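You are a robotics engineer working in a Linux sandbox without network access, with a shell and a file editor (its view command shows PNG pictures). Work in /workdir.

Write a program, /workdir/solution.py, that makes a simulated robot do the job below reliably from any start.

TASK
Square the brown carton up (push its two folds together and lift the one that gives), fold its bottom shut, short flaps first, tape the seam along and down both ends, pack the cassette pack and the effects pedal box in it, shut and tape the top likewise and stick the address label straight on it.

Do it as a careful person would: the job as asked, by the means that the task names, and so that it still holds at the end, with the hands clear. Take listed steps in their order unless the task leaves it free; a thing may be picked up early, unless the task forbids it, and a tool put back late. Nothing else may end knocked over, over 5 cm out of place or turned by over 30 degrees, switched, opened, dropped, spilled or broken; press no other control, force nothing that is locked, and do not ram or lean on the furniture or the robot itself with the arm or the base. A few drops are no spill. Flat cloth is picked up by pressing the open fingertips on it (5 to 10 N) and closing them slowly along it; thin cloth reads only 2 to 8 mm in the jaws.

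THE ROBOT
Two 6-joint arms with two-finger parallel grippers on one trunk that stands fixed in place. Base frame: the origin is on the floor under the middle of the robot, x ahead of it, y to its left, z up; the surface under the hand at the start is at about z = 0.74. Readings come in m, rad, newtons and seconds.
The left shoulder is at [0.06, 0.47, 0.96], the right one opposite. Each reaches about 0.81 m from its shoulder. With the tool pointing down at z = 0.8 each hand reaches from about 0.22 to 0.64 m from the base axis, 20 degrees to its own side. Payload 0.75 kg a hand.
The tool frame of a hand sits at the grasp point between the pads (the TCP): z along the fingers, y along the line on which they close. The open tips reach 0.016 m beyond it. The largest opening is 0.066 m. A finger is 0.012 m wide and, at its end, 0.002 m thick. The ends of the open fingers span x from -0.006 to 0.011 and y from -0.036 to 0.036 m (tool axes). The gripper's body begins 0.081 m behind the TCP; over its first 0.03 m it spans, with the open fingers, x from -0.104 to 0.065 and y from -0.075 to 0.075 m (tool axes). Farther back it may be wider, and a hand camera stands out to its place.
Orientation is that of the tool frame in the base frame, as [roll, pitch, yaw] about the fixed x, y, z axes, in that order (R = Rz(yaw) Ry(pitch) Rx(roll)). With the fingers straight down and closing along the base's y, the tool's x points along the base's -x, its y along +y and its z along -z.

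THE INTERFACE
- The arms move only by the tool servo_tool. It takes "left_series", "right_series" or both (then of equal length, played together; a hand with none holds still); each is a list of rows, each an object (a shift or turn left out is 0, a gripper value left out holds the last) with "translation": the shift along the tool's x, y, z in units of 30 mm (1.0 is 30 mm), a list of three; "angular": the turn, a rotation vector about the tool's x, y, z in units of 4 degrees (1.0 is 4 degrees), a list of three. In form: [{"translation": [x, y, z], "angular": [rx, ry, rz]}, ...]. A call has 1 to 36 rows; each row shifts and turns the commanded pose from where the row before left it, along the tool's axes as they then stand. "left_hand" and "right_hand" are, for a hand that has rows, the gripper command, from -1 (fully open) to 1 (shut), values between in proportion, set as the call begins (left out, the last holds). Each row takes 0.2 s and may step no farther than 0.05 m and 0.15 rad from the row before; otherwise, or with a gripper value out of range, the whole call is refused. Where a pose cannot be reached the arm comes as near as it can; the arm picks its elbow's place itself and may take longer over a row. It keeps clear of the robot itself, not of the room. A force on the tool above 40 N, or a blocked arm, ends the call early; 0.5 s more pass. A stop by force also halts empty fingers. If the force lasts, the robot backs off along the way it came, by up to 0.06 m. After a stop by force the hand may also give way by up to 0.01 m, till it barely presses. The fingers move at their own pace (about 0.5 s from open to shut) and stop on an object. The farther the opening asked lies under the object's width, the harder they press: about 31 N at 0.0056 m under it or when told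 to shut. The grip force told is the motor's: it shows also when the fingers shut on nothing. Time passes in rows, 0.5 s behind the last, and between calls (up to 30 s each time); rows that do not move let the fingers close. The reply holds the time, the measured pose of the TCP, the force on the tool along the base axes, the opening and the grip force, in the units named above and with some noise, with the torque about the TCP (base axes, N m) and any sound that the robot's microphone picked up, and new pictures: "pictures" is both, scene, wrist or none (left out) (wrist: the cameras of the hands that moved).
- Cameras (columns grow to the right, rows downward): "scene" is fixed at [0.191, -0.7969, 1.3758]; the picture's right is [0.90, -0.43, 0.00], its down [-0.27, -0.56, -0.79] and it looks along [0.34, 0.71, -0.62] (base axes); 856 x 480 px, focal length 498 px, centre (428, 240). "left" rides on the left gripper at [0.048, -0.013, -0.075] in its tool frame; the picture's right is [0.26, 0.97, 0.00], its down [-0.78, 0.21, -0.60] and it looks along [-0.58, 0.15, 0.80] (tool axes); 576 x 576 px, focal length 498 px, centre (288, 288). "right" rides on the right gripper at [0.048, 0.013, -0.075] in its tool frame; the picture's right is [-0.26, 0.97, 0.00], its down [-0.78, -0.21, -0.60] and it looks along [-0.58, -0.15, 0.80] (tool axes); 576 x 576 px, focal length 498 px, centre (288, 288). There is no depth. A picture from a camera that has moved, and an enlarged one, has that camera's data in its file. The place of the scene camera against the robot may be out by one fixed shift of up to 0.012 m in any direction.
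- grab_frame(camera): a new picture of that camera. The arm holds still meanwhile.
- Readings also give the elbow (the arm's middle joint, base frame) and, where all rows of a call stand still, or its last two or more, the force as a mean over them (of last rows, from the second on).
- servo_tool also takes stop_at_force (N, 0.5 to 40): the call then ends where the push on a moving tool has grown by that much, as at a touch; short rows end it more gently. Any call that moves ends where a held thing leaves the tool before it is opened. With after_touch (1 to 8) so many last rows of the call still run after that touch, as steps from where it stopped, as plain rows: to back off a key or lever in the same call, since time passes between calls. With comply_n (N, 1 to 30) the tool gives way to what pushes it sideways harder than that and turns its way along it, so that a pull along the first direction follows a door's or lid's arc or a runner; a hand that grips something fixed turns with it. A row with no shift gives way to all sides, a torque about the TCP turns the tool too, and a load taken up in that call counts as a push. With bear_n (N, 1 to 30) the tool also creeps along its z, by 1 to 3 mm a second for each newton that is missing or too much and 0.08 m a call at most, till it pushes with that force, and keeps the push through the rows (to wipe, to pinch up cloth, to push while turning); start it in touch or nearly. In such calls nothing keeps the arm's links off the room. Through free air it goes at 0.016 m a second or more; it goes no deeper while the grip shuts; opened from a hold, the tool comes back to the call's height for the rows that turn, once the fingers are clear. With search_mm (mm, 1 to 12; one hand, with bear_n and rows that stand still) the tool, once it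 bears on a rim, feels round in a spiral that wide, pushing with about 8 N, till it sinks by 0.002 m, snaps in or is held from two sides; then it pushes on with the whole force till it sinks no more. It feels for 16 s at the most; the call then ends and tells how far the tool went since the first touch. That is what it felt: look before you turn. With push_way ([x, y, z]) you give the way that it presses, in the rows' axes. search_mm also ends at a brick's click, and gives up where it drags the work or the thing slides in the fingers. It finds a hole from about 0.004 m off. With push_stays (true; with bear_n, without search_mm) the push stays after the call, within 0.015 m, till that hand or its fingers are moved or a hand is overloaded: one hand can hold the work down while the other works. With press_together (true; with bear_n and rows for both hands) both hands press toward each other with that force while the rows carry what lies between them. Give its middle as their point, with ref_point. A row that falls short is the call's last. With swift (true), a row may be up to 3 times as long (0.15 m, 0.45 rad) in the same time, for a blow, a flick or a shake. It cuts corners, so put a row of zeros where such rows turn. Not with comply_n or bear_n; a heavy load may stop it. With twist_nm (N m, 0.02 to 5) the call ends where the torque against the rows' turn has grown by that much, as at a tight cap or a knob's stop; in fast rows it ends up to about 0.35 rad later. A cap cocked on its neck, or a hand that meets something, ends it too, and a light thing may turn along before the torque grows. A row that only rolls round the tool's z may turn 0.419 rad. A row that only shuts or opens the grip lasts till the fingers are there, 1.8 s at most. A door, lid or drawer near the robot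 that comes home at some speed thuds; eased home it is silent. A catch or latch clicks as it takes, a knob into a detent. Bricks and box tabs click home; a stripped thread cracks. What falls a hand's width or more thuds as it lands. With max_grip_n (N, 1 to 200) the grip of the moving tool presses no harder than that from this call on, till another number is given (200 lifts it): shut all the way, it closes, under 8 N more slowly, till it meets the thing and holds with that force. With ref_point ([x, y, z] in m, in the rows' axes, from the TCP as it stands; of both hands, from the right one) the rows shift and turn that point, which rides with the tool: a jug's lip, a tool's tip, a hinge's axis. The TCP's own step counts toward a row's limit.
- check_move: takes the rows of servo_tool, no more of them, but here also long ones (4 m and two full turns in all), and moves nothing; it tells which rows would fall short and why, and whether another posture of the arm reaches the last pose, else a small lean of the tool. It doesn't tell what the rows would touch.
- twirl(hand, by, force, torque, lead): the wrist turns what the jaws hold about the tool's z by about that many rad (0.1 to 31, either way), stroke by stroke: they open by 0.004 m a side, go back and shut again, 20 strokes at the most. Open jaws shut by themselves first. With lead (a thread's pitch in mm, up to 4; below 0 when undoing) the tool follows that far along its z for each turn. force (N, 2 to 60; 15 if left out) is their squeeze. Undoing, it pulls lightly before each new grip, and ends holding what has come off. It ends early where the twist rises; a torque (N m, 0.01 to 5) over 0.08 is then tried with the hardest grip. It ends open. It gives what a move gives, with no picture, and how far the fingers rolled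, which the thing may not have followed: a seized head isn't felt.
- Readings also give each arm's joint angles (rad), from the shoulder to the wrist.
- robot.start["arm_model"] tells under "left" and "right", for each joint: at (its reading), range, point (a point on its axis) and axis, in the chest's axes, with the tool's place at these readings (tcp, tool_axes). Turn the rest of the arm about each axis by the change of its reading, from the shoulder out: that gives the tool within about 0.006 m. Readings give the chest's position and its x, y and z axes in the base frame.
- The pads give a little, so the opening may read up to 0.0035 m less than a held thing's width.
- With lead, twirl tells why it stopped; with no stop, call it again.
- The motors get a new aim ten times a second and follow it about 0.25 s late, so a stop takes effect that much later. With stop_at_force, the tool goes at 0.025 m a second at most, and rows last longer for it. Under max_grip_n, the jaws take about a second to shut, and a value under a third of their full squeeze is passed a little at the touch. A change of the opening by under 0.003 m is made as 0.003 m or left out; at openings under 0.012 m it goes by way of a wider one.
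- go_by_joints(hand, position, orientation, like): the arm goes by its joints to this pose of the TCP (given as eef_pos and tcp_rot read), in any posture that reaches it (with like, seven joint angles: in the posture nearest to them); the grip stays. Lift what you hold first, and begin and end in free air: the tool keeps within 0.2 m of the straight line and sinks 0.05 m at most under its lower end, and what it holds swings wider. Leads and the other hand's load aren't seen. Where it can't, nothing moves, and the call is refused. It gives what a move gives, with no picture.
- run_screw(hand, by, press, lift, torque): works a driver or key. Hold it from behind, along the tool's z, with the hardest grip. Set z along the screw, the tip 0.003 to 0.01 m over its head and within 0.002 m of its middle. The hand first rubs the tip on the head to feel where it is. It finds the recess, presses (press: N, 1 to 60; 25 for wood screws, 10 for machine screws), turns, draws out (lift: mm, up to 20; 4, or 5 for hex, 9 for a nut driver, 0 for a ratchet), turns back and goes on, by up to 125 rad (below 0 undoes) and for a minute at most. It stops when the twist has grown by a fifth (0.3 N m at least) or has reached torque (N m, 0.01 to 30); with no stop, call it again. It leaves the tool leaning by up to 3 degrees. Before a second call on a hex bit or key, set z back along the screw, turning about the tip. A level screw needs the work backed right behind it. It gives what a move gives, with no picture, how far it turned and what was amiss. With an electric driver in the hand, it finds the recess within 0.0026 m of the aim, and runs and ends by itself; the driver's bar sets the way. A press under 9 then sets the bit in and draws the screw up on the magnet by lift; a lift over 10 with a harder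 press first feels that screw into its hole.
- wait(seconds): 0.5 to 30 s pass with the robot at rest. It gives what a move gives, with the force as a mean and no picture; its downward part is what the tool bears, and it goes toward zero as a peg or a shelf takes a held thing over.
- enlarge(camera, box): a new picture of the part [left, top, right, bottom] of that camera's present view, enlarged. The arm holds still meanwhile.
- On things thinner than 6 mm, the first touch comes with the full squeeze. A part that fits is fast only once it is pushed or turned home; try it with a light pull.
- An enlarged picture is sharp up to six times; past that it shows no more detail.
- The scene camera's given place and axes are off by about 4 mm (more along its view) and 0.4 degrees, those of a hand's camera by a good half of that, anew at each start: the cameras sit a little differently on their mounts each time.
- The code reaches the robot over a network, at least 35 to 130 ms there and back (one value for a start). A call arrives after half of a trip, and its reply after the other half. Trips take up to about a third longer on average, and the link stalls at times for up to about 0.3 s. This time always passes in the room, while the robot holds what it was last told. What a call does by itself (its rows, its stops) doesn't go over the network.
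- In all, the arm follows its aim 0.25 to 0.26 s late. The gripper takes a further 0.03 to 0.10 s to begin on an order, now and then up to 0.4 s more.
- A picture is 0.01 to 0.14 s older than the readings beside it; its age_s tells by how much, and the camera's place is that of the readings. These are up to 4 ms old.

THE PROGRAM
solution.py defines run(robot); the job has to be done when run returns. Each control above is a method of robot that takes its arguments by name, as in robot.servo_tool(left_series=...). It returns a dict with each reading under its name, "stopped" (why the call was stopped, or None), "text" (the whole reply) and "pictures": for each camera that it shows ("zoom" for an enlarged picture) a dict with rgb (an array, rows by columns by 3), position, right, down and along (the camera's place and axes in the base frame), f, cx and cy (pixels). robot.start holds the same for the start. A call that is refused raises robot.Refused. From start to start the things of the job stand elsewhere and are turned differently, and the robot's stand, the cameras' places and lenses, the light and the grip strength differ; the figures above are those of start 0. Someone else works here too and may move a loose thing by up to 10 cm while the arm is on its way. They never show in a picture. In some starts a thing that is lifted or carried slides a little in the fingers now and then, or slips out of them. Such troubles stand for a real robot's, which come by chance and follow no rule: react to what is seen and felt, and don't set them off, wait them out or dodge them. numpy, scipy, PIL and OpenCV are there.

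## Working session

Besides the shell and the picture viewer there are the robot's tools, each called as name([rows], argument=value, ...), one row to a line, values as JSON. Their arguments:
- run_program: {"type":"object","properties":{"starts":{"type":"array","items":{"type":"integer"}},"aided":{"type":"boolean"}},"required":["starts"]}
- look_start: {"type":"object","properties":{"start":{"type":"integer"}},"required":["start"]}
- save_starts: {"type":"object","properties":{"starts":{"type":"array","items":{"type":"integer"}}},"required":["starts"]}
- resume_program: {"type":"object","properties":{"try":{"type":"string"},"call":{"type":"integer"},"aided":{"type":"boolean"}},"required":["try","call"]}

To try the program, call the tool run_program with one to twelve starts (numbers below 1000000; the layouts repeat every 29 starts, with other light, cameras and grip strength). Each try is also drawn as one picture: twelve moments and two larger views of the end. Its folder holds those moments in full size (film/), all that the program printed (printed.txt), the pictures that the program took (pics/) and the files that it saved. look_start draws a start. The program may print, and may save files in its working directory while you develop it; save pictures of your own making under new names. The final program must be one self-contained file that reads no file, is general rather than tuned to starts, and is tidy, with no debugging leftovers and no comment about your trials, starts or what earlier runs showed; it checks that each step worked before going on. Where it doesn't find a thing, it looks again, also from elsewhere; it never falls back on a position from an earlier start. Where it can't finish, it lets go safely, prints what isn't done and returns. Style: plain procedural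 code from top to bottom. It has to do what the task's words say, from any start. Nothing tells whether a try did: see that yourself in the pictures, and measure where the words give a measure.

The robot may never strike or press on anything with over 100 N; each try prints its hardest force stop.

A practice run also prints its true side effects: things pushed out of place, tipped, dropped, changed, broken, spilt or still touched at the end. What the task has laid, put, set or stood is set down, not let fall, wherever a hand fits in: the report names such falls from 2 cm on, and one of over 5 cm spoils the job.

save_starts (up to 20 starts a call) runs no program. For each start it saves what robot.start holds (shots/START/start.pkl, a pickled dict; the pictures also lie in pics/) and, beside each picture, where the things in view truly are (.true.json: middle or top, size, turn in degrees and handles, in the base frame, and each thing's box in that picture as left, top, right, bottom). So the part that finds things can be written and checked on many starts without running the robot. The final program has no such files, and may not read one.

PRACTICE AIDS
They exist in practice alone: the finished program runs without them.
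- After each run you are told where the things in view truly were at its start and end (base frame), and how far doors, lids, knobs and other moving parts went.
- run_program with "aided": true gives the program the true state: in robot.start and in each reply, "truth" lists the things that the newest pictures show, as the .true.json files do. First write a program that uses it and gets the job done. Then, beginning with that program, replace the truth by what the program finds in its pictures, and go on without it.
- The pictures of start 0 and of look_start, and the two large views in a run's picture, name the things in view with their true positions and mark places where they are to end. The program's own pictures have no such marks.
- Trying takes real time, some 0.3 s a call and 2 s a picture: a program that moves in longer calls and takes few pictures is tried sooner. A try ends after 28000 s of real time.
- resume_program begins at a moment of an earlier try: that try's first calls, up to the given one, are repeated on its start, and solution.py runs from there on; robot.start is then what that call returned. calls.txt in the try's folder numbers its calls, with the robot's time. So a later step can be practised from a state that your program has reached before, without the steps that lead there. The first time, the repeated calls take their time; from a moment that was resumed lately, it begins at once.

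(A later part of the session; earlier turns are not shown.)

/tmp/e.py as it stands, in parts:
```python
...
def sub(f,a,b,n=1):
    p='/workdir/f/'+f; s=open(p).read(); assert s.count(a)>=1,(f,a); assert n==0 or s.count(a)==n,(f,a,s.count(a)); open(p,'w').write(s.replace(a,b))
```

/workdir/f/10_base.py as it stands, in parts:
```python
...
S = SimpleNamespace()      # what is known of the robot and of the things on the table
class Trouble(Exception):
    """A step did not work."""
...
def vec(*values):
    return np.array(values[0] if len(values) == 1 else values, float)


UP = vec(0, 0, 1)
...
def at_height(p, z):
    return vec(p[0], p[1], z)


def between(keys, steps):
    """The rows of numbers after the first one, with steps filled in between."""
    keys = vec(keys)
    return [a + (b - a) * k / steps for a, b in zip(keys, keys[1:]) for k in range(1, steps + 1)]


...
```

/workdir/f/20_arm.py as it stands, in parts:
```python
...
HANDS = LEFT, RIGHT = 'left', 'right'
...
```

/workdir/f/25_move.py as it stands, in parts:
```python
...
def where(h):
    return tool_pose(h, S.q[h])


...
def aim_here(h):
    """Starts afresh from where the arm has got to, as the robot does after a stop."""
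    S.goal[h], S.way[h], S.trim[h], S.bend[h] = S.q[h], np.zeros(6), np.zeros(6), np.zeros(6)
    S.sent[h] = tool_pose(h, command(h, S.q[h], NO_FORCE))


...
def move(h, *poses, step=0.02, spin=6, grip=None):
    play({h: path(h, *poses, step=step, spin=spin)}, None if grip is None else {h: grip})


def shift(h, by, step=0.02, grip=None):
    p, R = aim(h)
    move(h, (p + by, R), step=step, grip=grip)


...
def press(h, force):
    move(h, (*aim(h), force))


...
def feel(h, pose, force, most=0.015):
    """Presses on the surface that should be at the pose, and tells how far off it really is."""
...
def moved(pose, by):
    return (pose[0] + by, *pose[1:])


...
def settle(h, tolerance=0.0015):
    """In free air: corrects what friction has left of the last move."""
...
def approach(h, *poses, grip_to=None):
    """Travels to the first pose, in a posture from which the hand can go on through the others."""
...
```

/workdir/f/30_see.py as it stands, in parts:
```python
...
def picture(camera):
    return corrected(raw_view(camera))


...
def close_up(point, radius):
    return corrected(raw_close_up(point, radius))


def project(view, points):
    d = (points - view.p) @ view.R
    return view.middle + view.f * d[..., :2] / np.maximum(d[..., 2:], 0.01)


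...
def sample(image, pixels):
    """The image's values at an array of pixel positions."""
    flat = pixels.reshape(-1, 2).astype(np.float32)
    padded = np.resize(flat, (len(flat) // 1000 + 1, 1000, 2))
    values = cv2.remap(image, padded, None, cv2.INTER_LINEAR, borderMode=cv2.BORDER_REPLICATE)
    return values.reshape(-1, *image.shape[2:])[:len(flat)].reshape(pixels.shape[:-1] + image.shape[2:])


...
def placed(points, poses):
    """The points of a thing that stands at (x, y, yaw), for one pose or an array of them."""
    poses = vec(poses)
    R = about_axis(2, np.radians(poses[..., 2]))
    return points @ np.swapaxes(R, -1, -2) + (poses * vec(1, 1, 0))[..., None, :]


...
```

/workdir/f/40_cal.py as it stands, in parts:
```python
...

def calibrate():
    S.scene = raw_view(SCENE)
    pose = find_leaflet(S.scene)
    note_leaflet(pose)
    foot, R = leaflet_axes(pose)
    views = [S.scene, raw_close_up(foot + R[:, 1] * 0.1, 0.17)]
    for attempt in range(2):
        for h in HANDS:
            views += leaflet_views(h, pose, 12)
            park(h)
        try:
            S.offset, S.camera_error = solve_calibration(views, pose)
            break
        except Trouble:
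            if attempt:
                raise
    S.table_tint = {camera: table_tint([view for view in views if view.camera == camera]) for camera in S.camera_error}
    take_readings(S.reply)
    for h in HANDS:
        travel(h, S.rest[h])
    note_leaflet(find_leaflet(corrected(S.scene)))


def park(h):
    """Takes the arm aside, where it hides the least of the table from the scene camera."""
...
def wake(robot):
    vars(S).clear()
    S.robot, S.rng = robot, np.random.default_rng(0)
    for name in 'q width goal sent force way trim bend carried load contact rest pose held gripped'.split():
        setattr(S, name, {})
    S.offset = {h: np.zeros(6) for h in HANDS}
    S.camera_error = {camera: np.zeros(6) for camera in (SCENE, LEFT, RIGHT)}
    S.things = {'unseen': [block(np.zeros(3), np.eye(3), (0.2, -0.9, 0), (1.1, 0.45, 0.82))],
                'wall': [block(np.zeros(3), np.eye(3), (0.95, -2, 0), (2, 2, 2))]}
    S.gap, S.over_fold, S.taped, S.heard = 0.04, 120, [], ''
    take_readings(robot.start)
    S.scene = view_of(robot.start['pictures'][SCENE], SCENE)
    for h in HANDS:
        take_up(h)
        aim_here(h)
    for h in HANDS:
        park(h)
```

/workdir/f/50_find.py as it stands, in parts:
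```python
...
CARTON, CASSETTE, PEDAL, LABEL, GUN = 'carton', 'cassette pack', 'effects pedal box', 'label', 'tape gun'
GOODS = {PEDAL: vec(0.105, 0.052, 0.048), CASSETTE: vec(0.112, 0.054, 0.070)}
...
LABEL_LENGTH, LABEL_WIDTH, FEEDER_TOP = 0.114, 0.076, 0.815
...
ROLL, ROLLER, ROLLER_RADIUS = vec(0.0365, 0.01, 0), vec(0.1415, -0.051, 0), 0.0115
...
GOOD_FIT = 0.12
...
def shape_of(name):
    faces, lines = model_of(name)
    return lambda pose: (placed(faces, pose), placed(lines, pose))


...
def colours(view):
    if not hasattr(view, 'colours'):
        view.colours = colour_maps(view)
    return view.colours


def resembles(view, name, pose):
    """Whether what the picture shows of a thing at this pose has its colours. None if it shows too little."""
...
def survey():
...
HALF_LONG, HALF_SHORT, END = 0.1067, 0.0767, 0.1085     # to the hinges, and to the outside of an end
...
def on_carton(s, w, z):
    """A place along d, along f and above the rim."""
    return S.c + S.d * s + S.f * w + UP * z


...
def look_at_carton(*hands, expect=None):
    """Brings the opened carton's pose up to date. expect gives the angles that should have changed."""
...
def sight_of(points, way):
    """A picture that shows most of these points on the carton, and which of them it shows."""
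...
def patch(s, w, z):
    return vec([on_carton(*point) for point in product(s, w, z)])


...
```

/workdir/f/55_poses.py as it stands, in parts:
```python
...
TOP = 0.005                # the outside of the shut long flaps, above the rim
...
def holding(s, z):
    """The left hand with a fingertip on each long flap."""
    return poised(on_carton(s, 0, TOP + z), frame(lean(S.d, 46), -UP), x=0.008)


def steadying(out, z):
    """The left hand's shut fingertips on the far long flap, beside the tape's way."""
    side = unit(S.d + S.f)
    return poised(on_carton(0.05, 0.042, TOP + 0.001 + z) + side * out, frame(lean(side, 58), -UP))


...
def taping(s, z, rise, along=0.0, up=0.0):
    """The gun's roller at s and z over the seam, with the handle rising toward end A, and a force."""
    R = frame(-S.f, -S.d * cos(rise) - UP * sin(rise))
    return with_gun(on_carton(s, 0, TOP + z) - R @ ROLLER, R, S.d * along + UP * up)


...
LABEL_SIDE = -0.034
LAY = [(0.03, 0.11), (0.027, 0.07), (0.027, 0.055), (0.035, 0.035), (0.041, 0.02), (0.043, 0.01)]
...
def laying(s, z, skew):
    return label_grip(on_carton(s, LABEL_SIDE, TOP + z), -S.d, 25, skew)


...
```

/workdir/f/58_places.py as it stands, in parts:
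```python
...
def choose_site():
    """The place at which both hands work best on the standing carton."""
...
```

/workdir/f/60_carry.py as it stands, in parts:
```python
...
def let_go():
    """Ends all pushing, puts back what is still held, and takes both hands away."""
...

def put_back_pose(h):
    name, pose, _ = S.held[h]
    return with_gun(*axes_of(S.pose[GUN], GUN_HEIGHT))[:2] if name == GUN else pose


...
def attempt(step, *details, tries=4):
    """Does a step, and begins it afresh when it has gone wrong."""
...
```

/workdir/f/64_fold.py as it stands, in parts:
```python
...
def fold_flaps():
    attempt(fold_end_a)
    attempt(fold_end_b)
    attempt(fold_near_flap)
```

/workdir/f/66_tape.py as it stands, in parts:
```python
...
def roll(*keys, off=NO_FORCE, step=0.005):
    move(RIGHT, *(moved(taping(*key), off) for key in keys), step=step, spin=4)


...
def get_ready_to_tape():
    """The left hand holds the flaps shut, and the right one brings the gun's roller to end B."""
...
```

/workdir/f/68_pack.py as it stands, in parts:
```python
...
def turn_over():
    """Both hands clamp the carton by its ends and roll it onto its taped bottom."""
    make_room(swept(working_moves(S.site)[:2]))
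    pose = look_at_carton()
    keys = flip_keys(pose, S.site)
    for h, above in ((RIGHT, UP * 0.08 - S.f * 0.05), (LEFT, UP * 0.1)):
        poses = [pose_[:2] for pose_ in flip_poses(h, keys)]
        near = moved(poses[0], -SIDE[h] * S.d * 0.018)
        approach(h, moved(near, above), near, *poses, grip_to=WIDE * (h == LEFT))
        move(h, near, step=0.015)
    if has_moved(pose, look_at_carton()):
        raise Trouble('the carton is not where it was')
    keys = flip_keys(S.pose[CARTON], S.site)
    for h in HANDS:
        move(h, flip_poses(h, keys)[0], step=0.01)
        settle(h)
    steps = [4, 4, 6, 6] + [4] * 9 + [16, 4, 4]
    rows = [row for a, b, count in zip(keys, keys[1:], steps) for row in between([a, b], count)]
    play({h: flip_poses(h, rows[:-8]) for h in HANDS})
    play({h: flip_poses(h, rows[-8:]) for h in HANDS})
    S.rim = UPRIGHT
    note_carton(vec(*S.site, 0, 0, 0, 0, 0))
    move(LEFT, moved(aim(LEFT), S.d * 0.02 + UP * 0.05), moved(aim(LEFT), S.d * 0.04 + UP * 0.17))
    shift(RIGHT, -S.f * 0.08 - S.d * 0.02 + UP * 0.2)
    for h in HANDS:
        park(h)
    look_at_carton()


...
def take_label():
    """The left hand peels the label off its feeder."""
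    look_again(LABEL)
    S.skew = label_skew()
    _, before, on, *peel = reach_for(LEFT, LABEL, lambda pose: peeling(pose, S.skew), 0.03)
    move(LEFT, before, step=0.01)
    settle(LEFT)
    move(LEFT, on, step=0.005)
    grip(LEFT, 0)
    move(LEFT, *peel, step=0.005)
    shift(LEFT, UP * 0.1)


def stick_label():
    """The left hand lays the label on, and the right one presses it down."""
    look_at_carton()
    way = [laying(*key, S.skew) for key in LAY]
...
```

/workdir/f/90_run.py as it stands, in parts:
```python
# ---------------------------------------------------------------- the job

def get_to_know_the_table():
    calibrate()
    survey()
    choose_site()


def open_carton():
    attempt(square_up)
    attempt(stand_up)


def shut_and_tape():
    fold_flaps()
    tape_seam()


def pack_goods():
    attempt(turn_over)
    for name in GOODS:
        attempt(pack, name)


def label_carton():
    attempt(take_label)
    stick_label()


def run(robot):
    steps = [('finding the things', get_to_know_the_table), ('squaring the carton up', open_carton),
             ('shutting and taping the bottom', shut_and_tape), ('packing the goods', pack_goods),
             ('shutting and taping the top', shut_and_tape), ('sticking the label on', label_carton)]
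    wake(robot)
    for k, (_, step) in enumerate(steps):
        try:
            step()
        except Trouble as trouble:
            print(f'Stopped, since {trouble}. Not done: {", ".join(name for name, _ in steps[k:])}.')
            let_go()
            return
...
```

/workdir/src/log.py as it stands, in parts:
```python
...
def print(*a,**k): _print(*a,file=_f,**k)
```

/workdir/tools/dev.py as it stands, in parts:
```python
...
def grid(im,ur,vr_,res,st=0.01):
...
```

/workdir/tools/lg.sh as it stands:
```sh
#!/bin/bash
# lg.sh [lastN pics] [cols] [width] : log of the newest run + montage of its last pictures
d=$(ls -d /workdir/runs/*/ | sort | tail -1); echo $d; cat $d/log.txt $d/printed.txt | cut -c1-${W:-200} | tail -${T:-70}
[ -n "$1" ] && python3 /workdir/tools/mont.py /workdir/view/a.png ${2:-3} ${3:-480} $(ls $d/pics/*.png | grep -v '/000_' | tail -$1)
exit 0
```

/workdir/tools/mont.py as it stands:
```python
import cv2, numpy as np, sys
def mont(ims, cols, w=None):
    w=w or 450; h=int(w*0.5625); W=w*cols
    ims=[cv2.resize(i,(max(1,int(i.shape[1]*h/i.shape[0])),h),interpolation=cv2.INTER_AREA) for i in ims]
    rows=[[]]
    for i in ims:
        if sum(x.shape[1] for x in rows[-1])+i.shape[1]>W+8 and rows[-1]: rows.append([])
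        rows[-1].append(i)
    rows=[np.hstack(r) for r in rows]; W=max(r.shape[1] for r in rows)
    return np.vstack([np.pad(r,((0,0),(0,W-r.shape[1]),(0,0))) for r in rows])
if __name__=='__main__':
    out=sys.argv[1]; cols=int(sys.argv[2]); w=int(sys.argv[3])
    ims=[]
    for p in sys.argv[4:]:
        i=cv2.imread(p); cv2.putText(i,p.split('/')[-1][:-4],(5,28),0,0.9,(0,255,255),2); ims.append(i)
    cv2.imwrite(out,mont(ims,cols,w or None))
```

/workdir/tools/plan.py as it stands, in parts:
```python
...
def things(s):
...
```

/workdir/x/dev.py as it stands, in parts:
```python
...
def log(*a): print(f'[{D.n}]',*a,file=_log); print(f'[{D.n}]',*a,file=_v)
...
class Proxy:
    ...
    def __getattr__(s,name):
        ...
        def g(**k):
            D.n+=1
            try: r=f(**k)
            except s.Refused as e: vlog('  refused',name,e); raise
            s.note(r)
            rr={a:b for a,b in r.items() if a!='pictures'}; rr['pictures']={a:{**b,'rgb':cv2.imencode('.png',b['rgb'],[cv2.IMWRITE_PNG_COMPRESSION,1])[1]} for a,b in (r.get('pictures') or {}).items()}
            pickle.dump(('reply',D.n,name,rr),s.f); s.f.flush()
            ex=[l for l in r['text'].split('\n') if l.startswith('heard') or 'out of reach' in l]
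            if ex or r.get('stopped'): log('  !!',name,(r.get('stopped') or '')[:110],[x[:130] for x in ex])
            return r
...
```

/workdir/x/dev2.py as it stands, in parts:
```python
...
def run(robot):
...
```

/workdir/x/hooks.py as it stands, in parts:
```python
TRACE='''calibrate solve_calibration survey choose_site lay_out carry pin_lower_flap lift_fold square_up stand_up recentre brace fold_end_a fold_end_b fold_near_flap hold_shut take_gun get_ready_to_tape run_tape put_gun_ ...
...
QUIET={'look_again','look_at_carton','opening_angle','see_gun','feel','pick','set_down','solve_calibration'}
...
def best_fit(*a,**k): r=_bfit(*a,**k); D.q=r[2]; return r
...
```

View /workdir/view/a.png

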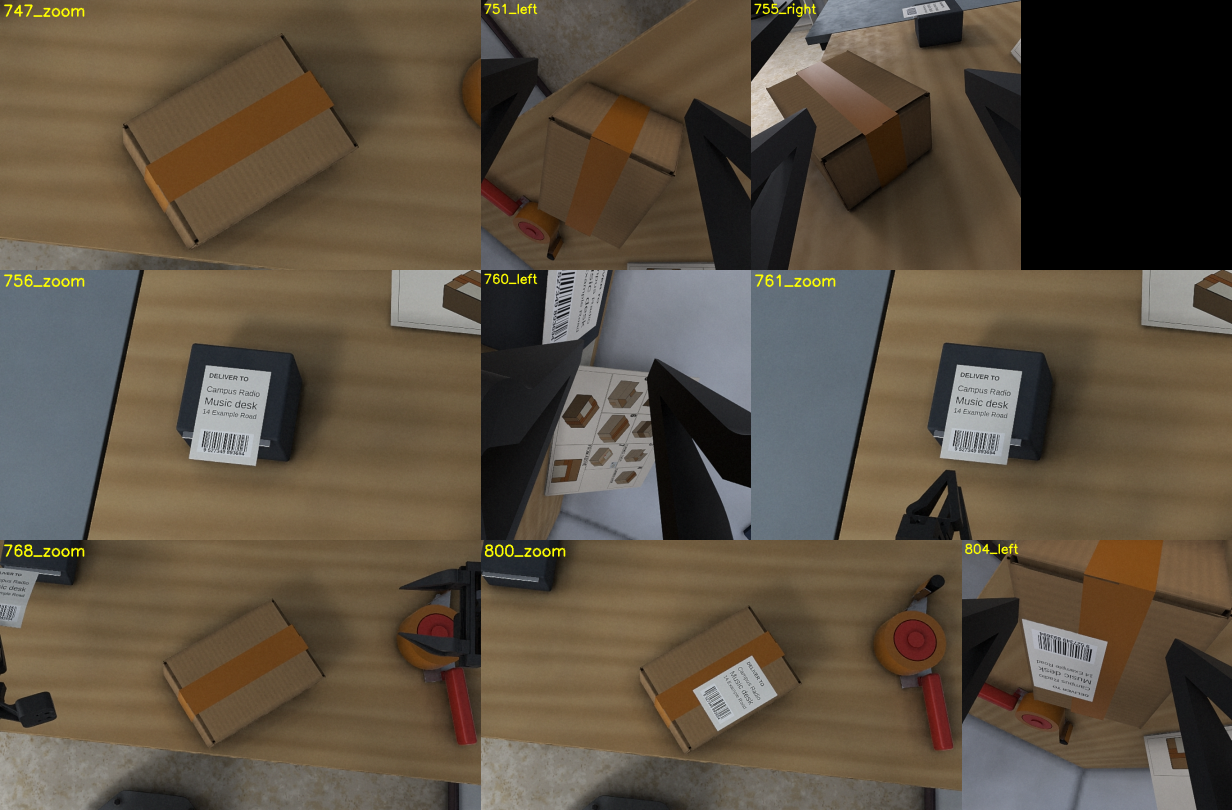

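View /workdir/runs/104_start9/film.png

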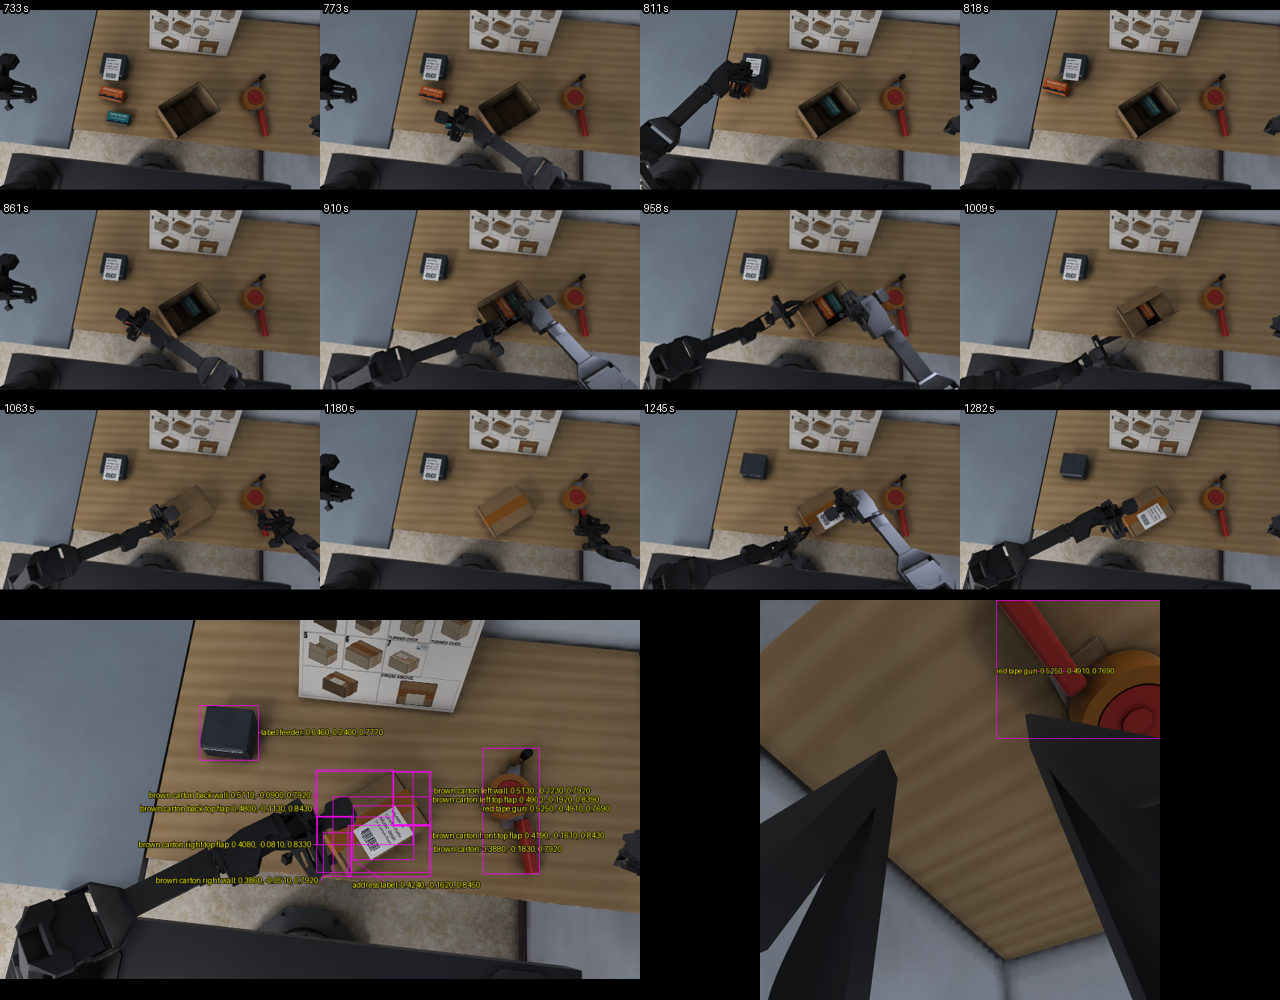

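```bash
cd /workdir; python3 - <<'E'
import cv2,numpy as np
d='runs/104_start9/pics/'
a=cv2.imread(d+'755_right.png')[80:480,80:480]; b=cv2.imread(d+'751_left.png')[130:530,100:500]; c=cv2.imread(d+'747_zoom.png')[40:440,200:660]
g=lambda i:cv2.resize((255*(i/255.)**0.6).astype('u1'),None,fx=1.3,fy=1.3,interpolation=cv2.INTER_CUBIC)
cv2.imwrite('view/a.png',np.hstack([g(a),g(b),g(c)]))
E
sed -n '/> run_tape/,/put_gun_back/p' runs/104_start9/verbose.txt | cut -c1-150; ls exp | tr '\n' ' '
```

```text
[638]  > run_tape
[639]     run_tape 2188 l [ 0.414 -0.08   0.861] lag [-0.4 -4.   0.6] F [  0.   0. -18.] [ 2. -2. 18.] w 50.0
[640]     roll 2163 r [ 0.612 -0.344  0.917] lag [ 0.6 -1.5  2.7] F [0. 0. 0.] [ 8. -0. -6.] w 21.8
[640]   > feel right
[641]   !! servo_tool  ['heard: rip']
[641]     feel 416 r [ 0.607 -0.341  0.919] lag [ 1.4 -0.2 -0.7] F [-3.  4.  0.] [11. -5. -6.] w 21.8
[642]     feel 423 r [ 0.607 -0.341  0.919] lag [ 0.9  0.2 -1.1] F [-3.  4.  0.] [12. -5. -6.] w 21.8
[642]       feel right [-0.6  0.8  0. ] lag [ 0.9  0.2 -1.1]
[643]   !! servo_tool  ['heard: snap, rip, rip']
[644]     roll 2163 r [ 0.513 -0.214  1.049] lag [ 1.9 -1.4  3.8] F [0. 0. 0.] [ 6.  3. -4.] w 21.8
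[644]   > feel right
[645]   !! servo_tool  ['heard: rip']
[645]     feel 416 r [ 0.512 -0.215  1.043] lag [2.8 0.6 0.8] F [ 0.  0. -7.] [1. 1. 7.] w 21.8
[646]     feel 423 r [ 0.512 -0.215  1.043] lag [ 2.5  0.5 -0. ] F [ 0.  0. -7.] [2. 1. 8.] w 21.8
[646]       feel right [ 0.   0.  -0.8] lag [ 2.5  0.5 -0. ]
[647]   !! servo_tool  ['heard: rip, rip, rip']
[647]     roll 2163 r [ 0.426 -0.104  1.041] lag [ 5.3 -1.   0. ] F [-1.  1. -7.] [-2. -5.  1.] w 21.8
[648]     run_tape 2195 l [ 0.377 -0.037  0.891] lag [0.  0.7 0.4] F [0. 0. 0.] [ 5. -6. -2.] w 50.0
[649]     approach 504 l [ 0.375 -0.037  0.891] lag [2. 1. 0.] F [0. 0. 0.] [ 2. -4. -2.] w 0.0
[653]     run_tape 2197 l [ 0.457 -0.057  0.865] lag [ 1.  -0.8 -0.8] F [0. 0. 0.] [-7.  6.  1.] w 0.0
[654]   !! servo_tool  ['heard: rip']
[654]     run_tape 2198 l [ 0.459 -0.058  0.859] lag [-0.8  0.2 -5. ] F [  0.   0. -22.] [ 4. -4. 26.] w 0.0
[655]   !! servo_tool  ['heard: rip, rip, rip, rip']
[656]     roll 2163 r [0.289 0.08  0.958] lag [2.1 0.3 2.2] F [0. 0. 0.] [-1. -9. -4.] w 21.8
[656]   > feel right
[657]   !! servo_tool  ['heard: rip']
[657]     feel 416 r [0.295 0.069 0.957] lag [ 1.9  3.7 -1.3] F [ 3. -4.  0.] [-2. 14. -6.] w 21.8
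[658]     feel 423 r [0.296 0.068 0.957] lag [ 2.8  3.2 -0.9] F [ 3. -4.  0.] [-3. 13. -6.] w 21.8
[658]       feel right [ 1.1 -1.4  0. ] lag [ 2.8  3.2 -0.9]
[659]   !! servo_tool  ['heard: rip, rip, snap, rip, snap']
[659]     roll 2163 r [0.331 0.021 0.96 ] lag [ 2.   2.2 -1.6] F [ 2. -3.  0.] [-1. 12. -4.] w 21.9
[660]     roll 2163 r [0.32  0.039 0.943] lag [1.8 1.7 1.9] F [0. 0. 0.] [-1. -8. -4.] w 21.8
[661]     run_tape 2211 l [0.47  0.02  0.945] lag [-0.8  1.2 -1.1] F [0. 0. 0.] [ 8. -5. -2.] w 0.0
[665]     roll 2163 r [0.309 0.053 1.112] lag [2.  0.6 3.5] F [0. 0. 0.] [-1. -9. -8.] w 21.8
[665]  > put_gun_back
b1.py b2.py b3.py b4.py c1.py c2.py cal1.py e1.py e2.py e3.py e4.py f1.py f10.py f11.py f12.py f13.py f14.py f2.py f3.py f4.py f5.py f6.py f7.py f8.py f9.py fl1.py fl2.py fl3.py fl4.py g1.py g2.py id1.py id2.py id3.py k1.py l1.py p1.py r1.py s1.py s2.py s3.py t1.py t10.py t11.py t12.py t13.py t14.py t2.py t3.py t4.py t5.py t6.py t7.py t8.py t9.py u1.py u2.py u3.py 
```

View /workdir/view/a.png

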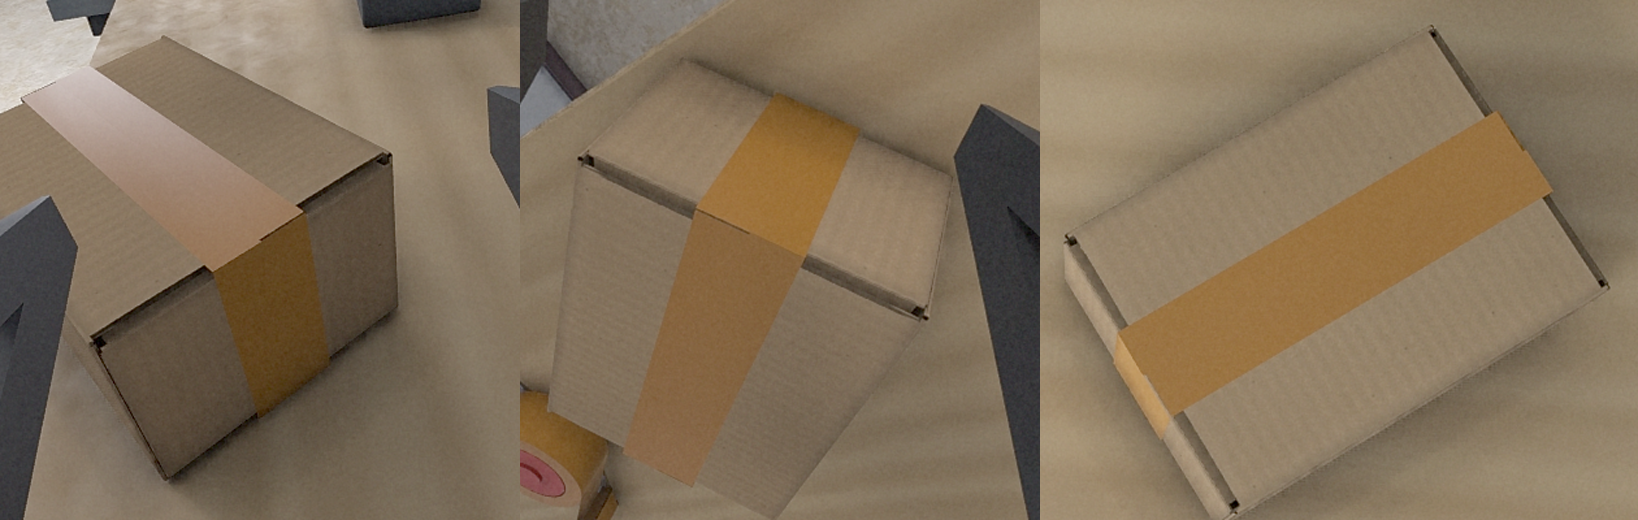

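```bash
cd /workdir; cat > x/b.py <<'E'
def rpos():
    p,R=where(RIGHT); x=p+R@S.contact[RIGHT]-on_carton(0,0,TOP); return (vec(x@S.d,x@S.f,x[2])*1000).round(1)
def st(key,off):
    S.heard=''; roll(key,off=off); log('   key',np.round(key,3),rpos(),S.heard)
def run_tape2():
    at, r = END + ROLLER_RADIUS, ROLLER_RADIUS
    press(LEFT, -UP * 18)
    roll((-at - 0.008, -0.055, 125)); picture(RIGHT)
    wall = feel(RIGHT, taping(-at, -0.055, 125), S.d * 5.5); log(rpos()); picture(RIGHT)
    for z in np.arange(-0.05,-0.009,0.005): st((-at,z,125,5.5,1),wall)
    picture(RIGHT)
    roll((-at, -0.01, 125), (-at - 0.003, 0.01, 115), (-END - 0.005, 0.022, 95), (-0.098, 0.02, 80), off=wall)
    top = feel(RIGHT, moved(taping(-0.098, r, 80), wall), -UP * 7)
    roll((-0.05, r, 74, 1, -7), (0.01, r, 70, 1, -7), off=wall + top)
    move(LEFT, holding(0.06, 0), holding(0.06, 0.008), holding(0.075, 0.02), holding(0.12, 0.03), step=0.006)
    approach(LEFT, steadying(0.045, 0.035), steadying(0, 0.01), steadying(0, 0), grip_to=0)
    move(LEFT, steadying(0, 0.01), step=0.012)
    move(LEFT, steadying(0, 0), (*steadying(0, 0), -UP * 22), step=0.005)
    roll((0.06, r, 56, 1, -9), (0.098, r, 45, 1, -9), (0.098, r, 45), (0.105, 0.024, 42), (END + 0.024, 0.02, 38),
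         (at + 0.012, -0.012, 32), off=wall + top)
    wall = top + feel(RIGHT, moved(taping(at, -0.012, 32), top), -S.d * 5.5)
    for key in between([(at,-0.012,32,-5.5,0),(at, -0.035, 28, -5.5, -1), (at, -0.055, 25, -5.5, -1), (at, -0.055, 35, -4,0), (at, -0.055, 55, -4,0)],4): st(key,wall)
    close_up(on_carton(END,0,-0.04),0.09)
    roll((at, -0.055, 55), (at + 0.015, -0.06, 55), (at + 0.025, -0.07, 55), off=wall)
TRACE+=['run_tape2']
def dev_run(robot):
    fold_flaps(); get_ready_to_tape(); run_tape2()
E
./b.py -r 100_start9 pack x/b.py; python3 - <<'E'
import glob,cv2
f=sorted(glob.glob('/workdir/runs/097_start9/pics/*_left.png'))
print(len(f))
import subprocess
subprocess.run(['python3','tools/mont.py','view/a.png','4','400']+f[1:13],cwd='/workdir')
E
```

```text
resume at call 415
16
```

resume_program(try="100_start9", call=415, aided=true)

```text
start 9: the program ran to its end; ended at 1017 s after 165 calls; force stops 0; side effects: post carton back top is still touched; post gun is still touched; picture: runs/105_start9/film.png
truly, at the start (base frame, m): brown carton middle [0.49, -0.055, 0.742], turned -90.0 degrees; cassette pack middle [0.548, 0.108, 0.775], turned 164.0 degrees; brown carton inside top [0.445, -0.055, 0.818], turned -90.0 degrees; effects pedal box middle [0.387, 0.18, 0.764], turned -94.0 degrees; address label middle [0.62, 0.24, 0.815], turned -90.0 degrees; brown carton back bottom flap middle [0.401, -0.205, 0.751], turned to 0.0 degrees (shut 90.0, open 0.0); brown carton front bottom flap middle [0.401, -0.055, 0.742], turned to 0.0 degrees (shut 90.0, open 0.0); brown carton back wall middle [0.49, -0.205, 0.751], turned to 178.0 degrees (shut 90.0, open 0.0); brown carton left bottom flap middle [0.405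, -0.025, 0.748], turned to 0.0 degrees (shut 90.0, open 0.0); brown carton left wall middle [0.49, -0.025, 0.748], turned to 2.0 degrees (shut 90.0, open 0.0); brown carton back top flap middle [0.579, -0.205, 0.751], turned to 0.0 degrees (shut 90.0, open 0.0); brown carton front top flap middle [0.579, -0.055, 0.742], turned to 0.0 degrees (shut 90.0, open 0.0); brown carton left top flap middle [0.575, -0.025, 0.748], turned to 0.0 degrees (shut 90.0, open 0.0); label feeder middle [0.646, 0.24, 0.777], turned -90.0 degrees; red tape gun middle [0.529, -0.486, 0.769], turned 10.0 degrees
truly, at the end (base frame, m): brown carton middle [0.385, -0.189, 0.792], turned 128.0 degrees; cassette pack middle [0.501, 0.226, 0.775], turned -97.0 degrees; effects pedal box middle [0.387, 0.18, 0.764], turned -94.0 degrees; address label middle [0.62, 0.24, 0.815], turned -90.0 degrees; brown carton right top flap middle [0.402, -0.086, 0.834], turned to 98.1 degrees (shut 90.0, open 0.0); brown carton back top flap middle [0.475, -0.116, 0.843], turned to 90.3 degrees (shut 90.0, open 0.0); red tape gun middle [0.331, 0.003, 0.921], turned -52.0 degrees; brown carton back wall middle [0.505, -0.092, 0.792], turned to 90.7 degrees (shut 90.0, open 0.0); brown carton right wall middle [0.379, -0.057, 0.792], turned to 89.3 degrees (shut 90.0, open 0.0); brown carton front top flap middle [0.415, -0.165, 0.843], turned to 90.3 degrees (shut 90.0, open 0.0); brown carton back bottom flap middle [0.475, -0.116, 0.742], turned to 90.0 degrees (shut 90.0, open 0.0); brown carton left top flap middle [0.488, -0.194, 0.839], turned to 90.0 degrees (shut 90.0, open 0.0); brown carton front bottom flap middle [0.415, -0.165, 0.742], turned to 90.0 degrees (shut 90.0, open 0.0); brown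 carton left bottom flap middle [0.488, -0.194, 0.745], turned to 89.7 degrees (shut 90.0, open 0.0); brown carton left wall middle [0.512, -0.224, 0.792], turned to 89.3 degrees (shut 90.0, open 0.0); label feeder middle [0.646, 0.24, 0.777], turned -90.0 degrees
truly, parts that move: brown carton back bottom flap turns from 90 (shut) to 0 (open) degrees: 0 at the start, 0 to 90.3 on the way, 90 at the end; brown carton front bottom flap turns from 90 (shut) to 0 (open) degrees: 0 at the start, 0 to 90.3 on the way, 90 at the end; brown carton back wall turns from 90 (shut) to 0 (open) degrees: 178 at the start, 90.7 to 178 on the way, 90.7 at the end; brown carton left bottom flap turns from 90 (shut) to 0 (open) degrees: 0 at the start, 0 to 90 on the way, 89.7 at the end; brown carton left wall turns from 90 (shut) to 0 (open) degrees: 2 at the start, 2 to 89.3 on the way, 89.3 at the end; brown carton back top flap turns from 90 (shut) to 0 (open) degrees: 0 at the start, 0 to 90.3 on the way, 90.3 at the end; brown carton front top flap turns from 90 (shut) to 0 (open) degrees: 0 at the start, 0 to 90.3 on the way, 90.3 at the end; brown carton left top flap turns from 90 (shut) to 0 (open) degrees: 0 at the start, 0 to 103.4 on the way, 90 at the end
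```

```bash
cd /workdir; T=45 tools/lg.sh
```

```text
/workdir/runs/105_start9/
[507]  > take_gun
[512]       see tape gun [ 0.528 -0.488 10.509] err [ 2.5  0.7 -0.5] q0.32
[519]       gun psi 40.3 [144.  32. 119.] q0.41 err [ 3.  2. -2.]
[523]       gun psi 40.1 [142.  33. 117.] q0.28 err [ 2.  3. -0.]
[529]       gun psi 40.2 [143.  32. 118.] q0.30 err [ 3.  2. -1.]
[529] > run_tape2
[533]   !! servo_tool  ['heard: rip']
[534]       feel right [-0.1  0.1  0. ] lag [-0.2 -0.8 -4.1]
[534] [-119.3    0.7  -50.9]
[536]    key [ -0.12  -0.05 125.     5.5    1.  ] [-118.3    1.1  -44.5] 
[537]    key [ -0.12   -0.045 125.      5.5     1.   ] [-118.1    1.6  -40.6] 
[538]   !! servo_tool  ['heard: rip']
[538]    key [ -0.12  -0.04 125.     5.5    1.  ] [-117.9    1.1  -35.9] rip
[539]    key [ -0.12   -0.035 125.      5.5     1.   ] [-118.     1.2  -31.1] 
[540]    key [ -0.12  -0.03 125.     5.5    1.  ] [-117.6    1.1  -26.2] 
[541]    key [ -0.12   -0.025 125.      5.5     1.   ] [-117.2    1.3  -21.7] 
[542]   !! servo_tool  ['heard: rip']
[542]    key [ -0.12  -0.02 125.     5.5    1.  ] [-117.2    1.5  -15.1] rip
[543]    key [ -0.12   -0.015 125.      5.5     1.   ] [-117.1    1.8   -9.7] 
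[544]    key [ -0.12  -0.01 125.     5.5    1.  ] [-116.9    2.    -5.4] 
[548]   !! servo_tool  ['heard: rip']
[549]       feel right [ 0.   0.  -1.3] lag [-1.  -1.7  0. ]
[550]   !! servo_tool  ['heard: rip, rip, rip, rip']
[559]   !! servo_tool  ['heard: rip, rip, rip, rip, rip']
[562]   !! servo_tool  ['heard: rip']
[562]       feel right [ 1.1 -1.4  0. ] lag [ 0.   1.1 -3.8]
[563]    key [ 0.12  -0.018 31.    -5.5   -0.25 ] [116.8   0.3 -12.9] 
[564]   !! servo_tool  ['heard: rip']
[564]    key [ 0.12  -0.024 30.    -5.5   -0.5  ] [116.8  -0.7 -20.4] rip
[565]    key [ 0.12  -0.029 29.    -5.5   -0.75 ] [116.9  -1.5 -26.7] 
[566]    key [ 0.12  -0.035 28.    -5.5   -1.   ] [116.9  -1.4 -33.9] 
[567]    key [ 0.12 -0.04 27.25 -5.5  -1.  ] [116.8  -1.3 -38.6] 
[568]    key [ 0.12  -0.045 26.5   -5.5   -1.   ] [116.8  -0.3 -44. ] 
[569]    key [ 0.12 -0.05 25.75 -5.5  -1.  ] [117.3  -1.6 -48.8] 
[570]    key [ 0.12  -0.055 25.    -5.5   -1.   ] [117.3  -1.3 -54.2] 
[571]    key [ 0.12  -0.055 27.5   -5.125 -0.75 ] [116.9  -1.7 -57.1] 
[572]    key [ 0.12  -0.055 30.    -4.75  -0.5  ] [116.7  -1.  -56.5] 
[573]    key [ 0.12  -0.055 32.5   -4.375 -0.25 ] [116.3   0.1 -55.7] 
[574]    key [ 0.12  -0.055 35.    -4.     0.   ] [116.    1.5 -55.4] 
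[575]    key [ 0.12  -0.055 40.    -4.     0.   ] [115.7   1.1 -54.4] 
[576]    key [ 0.12  -0.055 45.    -4.     0.   ] [114.8   1.1 -54. ] 
[577]   !! servo_tool  ['heard: snap']
[577]    key [ 0.12  -0.055 50.    -4.     0.   ] [116.    1.1 -53.7] snap
[578]    key [ 0.12  -0.055 55.    -4.     0.   ] [118.1   2.1 -53.7] 
[580] END cpu 27
```

View /workdir/view/a.png

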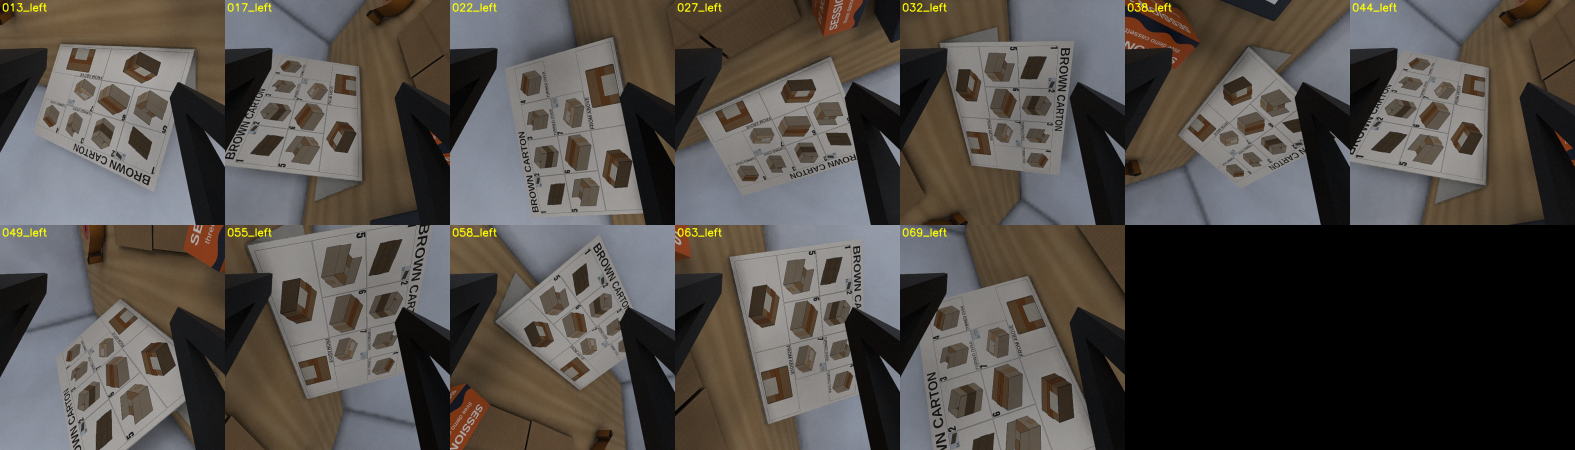

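```bash
cd /workdir; cat > /tmp/p.py <<'E'
exec(open('/workdir/tools/e.py').read())
sub('68_pack.py',"""    move(LEFT, *peel, step=0.005)
    shift(LEFT, UP * 0.1)
""","""    move(LEFT, *peel, step=0.005)
    shift(LEFT, UP * 0.1)
    look_at_carton()
    move(LEFT, laying(*LAY[0], S.skew), spin=4)
    if resembles(close_up(S.things[LABEL][0][0], 0.16), LABEL, S.pose[LABEL]):
        raise Trouble('the label is still on its feeder')
""")
sub('68_pack.py',"""    look_at_carton()
    way = [laying(*key, S.skew) for key in LAY]
    move(LEFT, way[0], spin=4)
    settle(LEFT)
    move(LEFT, *way[1:], step=0.005)
""","""    settle(LEFT)
    move(LEFT, *(laying(*key, S.skew) for key in LAY[1:]), step=0.005)
""")
s=open('/workdir/f/68_pack.py').read()
s+='''def label_on_carton():
    """The label's place along and across the carton's top, and its angle to the seam."""
    def shape(pose):
        return [part + UP * (S.rim + TOP - FEEDER_TOP) for part in shape_of(LABEL)(pose)]

    pose = look_at_carton()
    view, _ = sight_of(patch(np.linspace(-0.06, 0.06, 7), np.linspace(-0.07, 0, 5), [TOP]), UP)
    guesses = [vec(*on_carton(s, LABEL_SIDE, 0)[:2], pose[2] + by) for s in (-0.015, 0, 0.015) for by in (-10, 0, 10)]
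    label, _, quality = best_fit([view], shape, guesses, (0.008, 0.008, 5), CARTON)
    sheet = placed(grid(np.linspace(-0.05, 0.05, 7), (-0.033, 0.033), [S.rim + TOP]), label)
    if quality < GOOD_FIT or sample(colours(view)['white'], project(view, sheet)).mean() < 0.3:
        raise Trouble('the label is not on the carton')
    middle = at_height(label, S.rim) - S.c
    return middle @ S.d, middle @ S.f, label[2] - pose[2]


'''
open('/workdir/f/68_pack.py','w').write(s)
open('/workdir/f/90_run.py','w').write('''# ---------------------------------------------------------------- the job

def get_to_know_the_table():
    calibrate()
    survey()
    choose_site()


def open_carton():
    attempt(square_up)
    attempt(stand_up)


def shut_and_tape():
    fold_flaps()
    attempt(tape_seam, tries=2)


def pack_goods():
    attempt(turn_over)
    for name in GOODS:
        attempt(pack, name)


def label_carton():
    attempt(take_label)
    stick_label()
    if abs(label_on_carton()[2]) > 6:
        raise Trouble('the label is not straight')
    for h in HANDS:
        park(h)


def run(robot):
    steps = [('finding the things', get_to_know_the_table), ('squaring the carton up', open_carton),
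             ('shutting and taping the bottom', shut_and_tape), ('packing the goods', pack_goods),
             ('shutting and taping the top', shut_and_tape), ('sticking the label on', label_carton)]
    wake(robot)
    for k, (_, step) in enumerate(steps):
        try:
            step()
        except (Trouble, robot.Refused) as trouble:
            print(f'Stopped, since {trouble}. Not done: {", ".join(name for name, _ in steps[k:])}.')
            return give_up()
    print('The carton is packed, taped and labelled.')
''')
sub('40_cal.py',"""        aim_here(h)
    for h in HANDS:
        park(h)
""","""        aim_here(h)
""")
sub('40_cal.py',"""def calibrate():
""","""def calibrate():
    for h in HANDS:
        park(h)
""")
sub('60_carry.py',"""def put_back_pose(h):""","""def give_up():
    \"\"\"Lets go as well as the arms can.\"\"\"
    for _ in range(3):
        try:
            return let_go()
        except (Trouble, S.robot.Refused) as trouble:
            print(f'The hands are not clear yet, since {trouble}.')


def put_back_pose(h):""")
E
python3 /tmp/p.py
cat >> x/hooks.py <<'E'
AFTER.update(label_on_carton=lambda r:(log('       label',vec(r)*vec(1000,1000,1)),r)[1]); TRACE+=['label_on_carton']; QUIET|={'label_on_carton'}
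E
python3 - <<'E'
s=open('/workdir/x/dev.py').read()
s=s.replace("""            if ex or r.get('stopped'): log('  !!',name,(r.get('stopped') or '')[:110],[x[:130] for x in ex])""","""            if ex or r.get('stopped'): (vlog if (not r.get('stopped') and all(set(x[6:].replace(',',' ').split())<={'rip'} for x in ex)) else log)('  !!',name,(r.get('stopped') or '')[:70],*[x[:130] for x in ex])""")
open('/workdir/x/dev.py','w').write(s)
E
cat > tools/ls.sh <<'E'
#!/bin/bash
# ls.sh RUN [pattern] : the notable lines of each try of a run
for d in /workdir/runs/$1_*/; do echo "== $d"; grep -E "${2:-TROUBLE|!!|GAVE|END|site|off |tape \[|label \[|packed|Error|locate}" $d/log.txt | cut -c1-${W:-170}; cat $d/printed.txt | cut -c1-200; done
E
chmod +x tools/ls.sh; ./b.py
```

```text
(no output)
```

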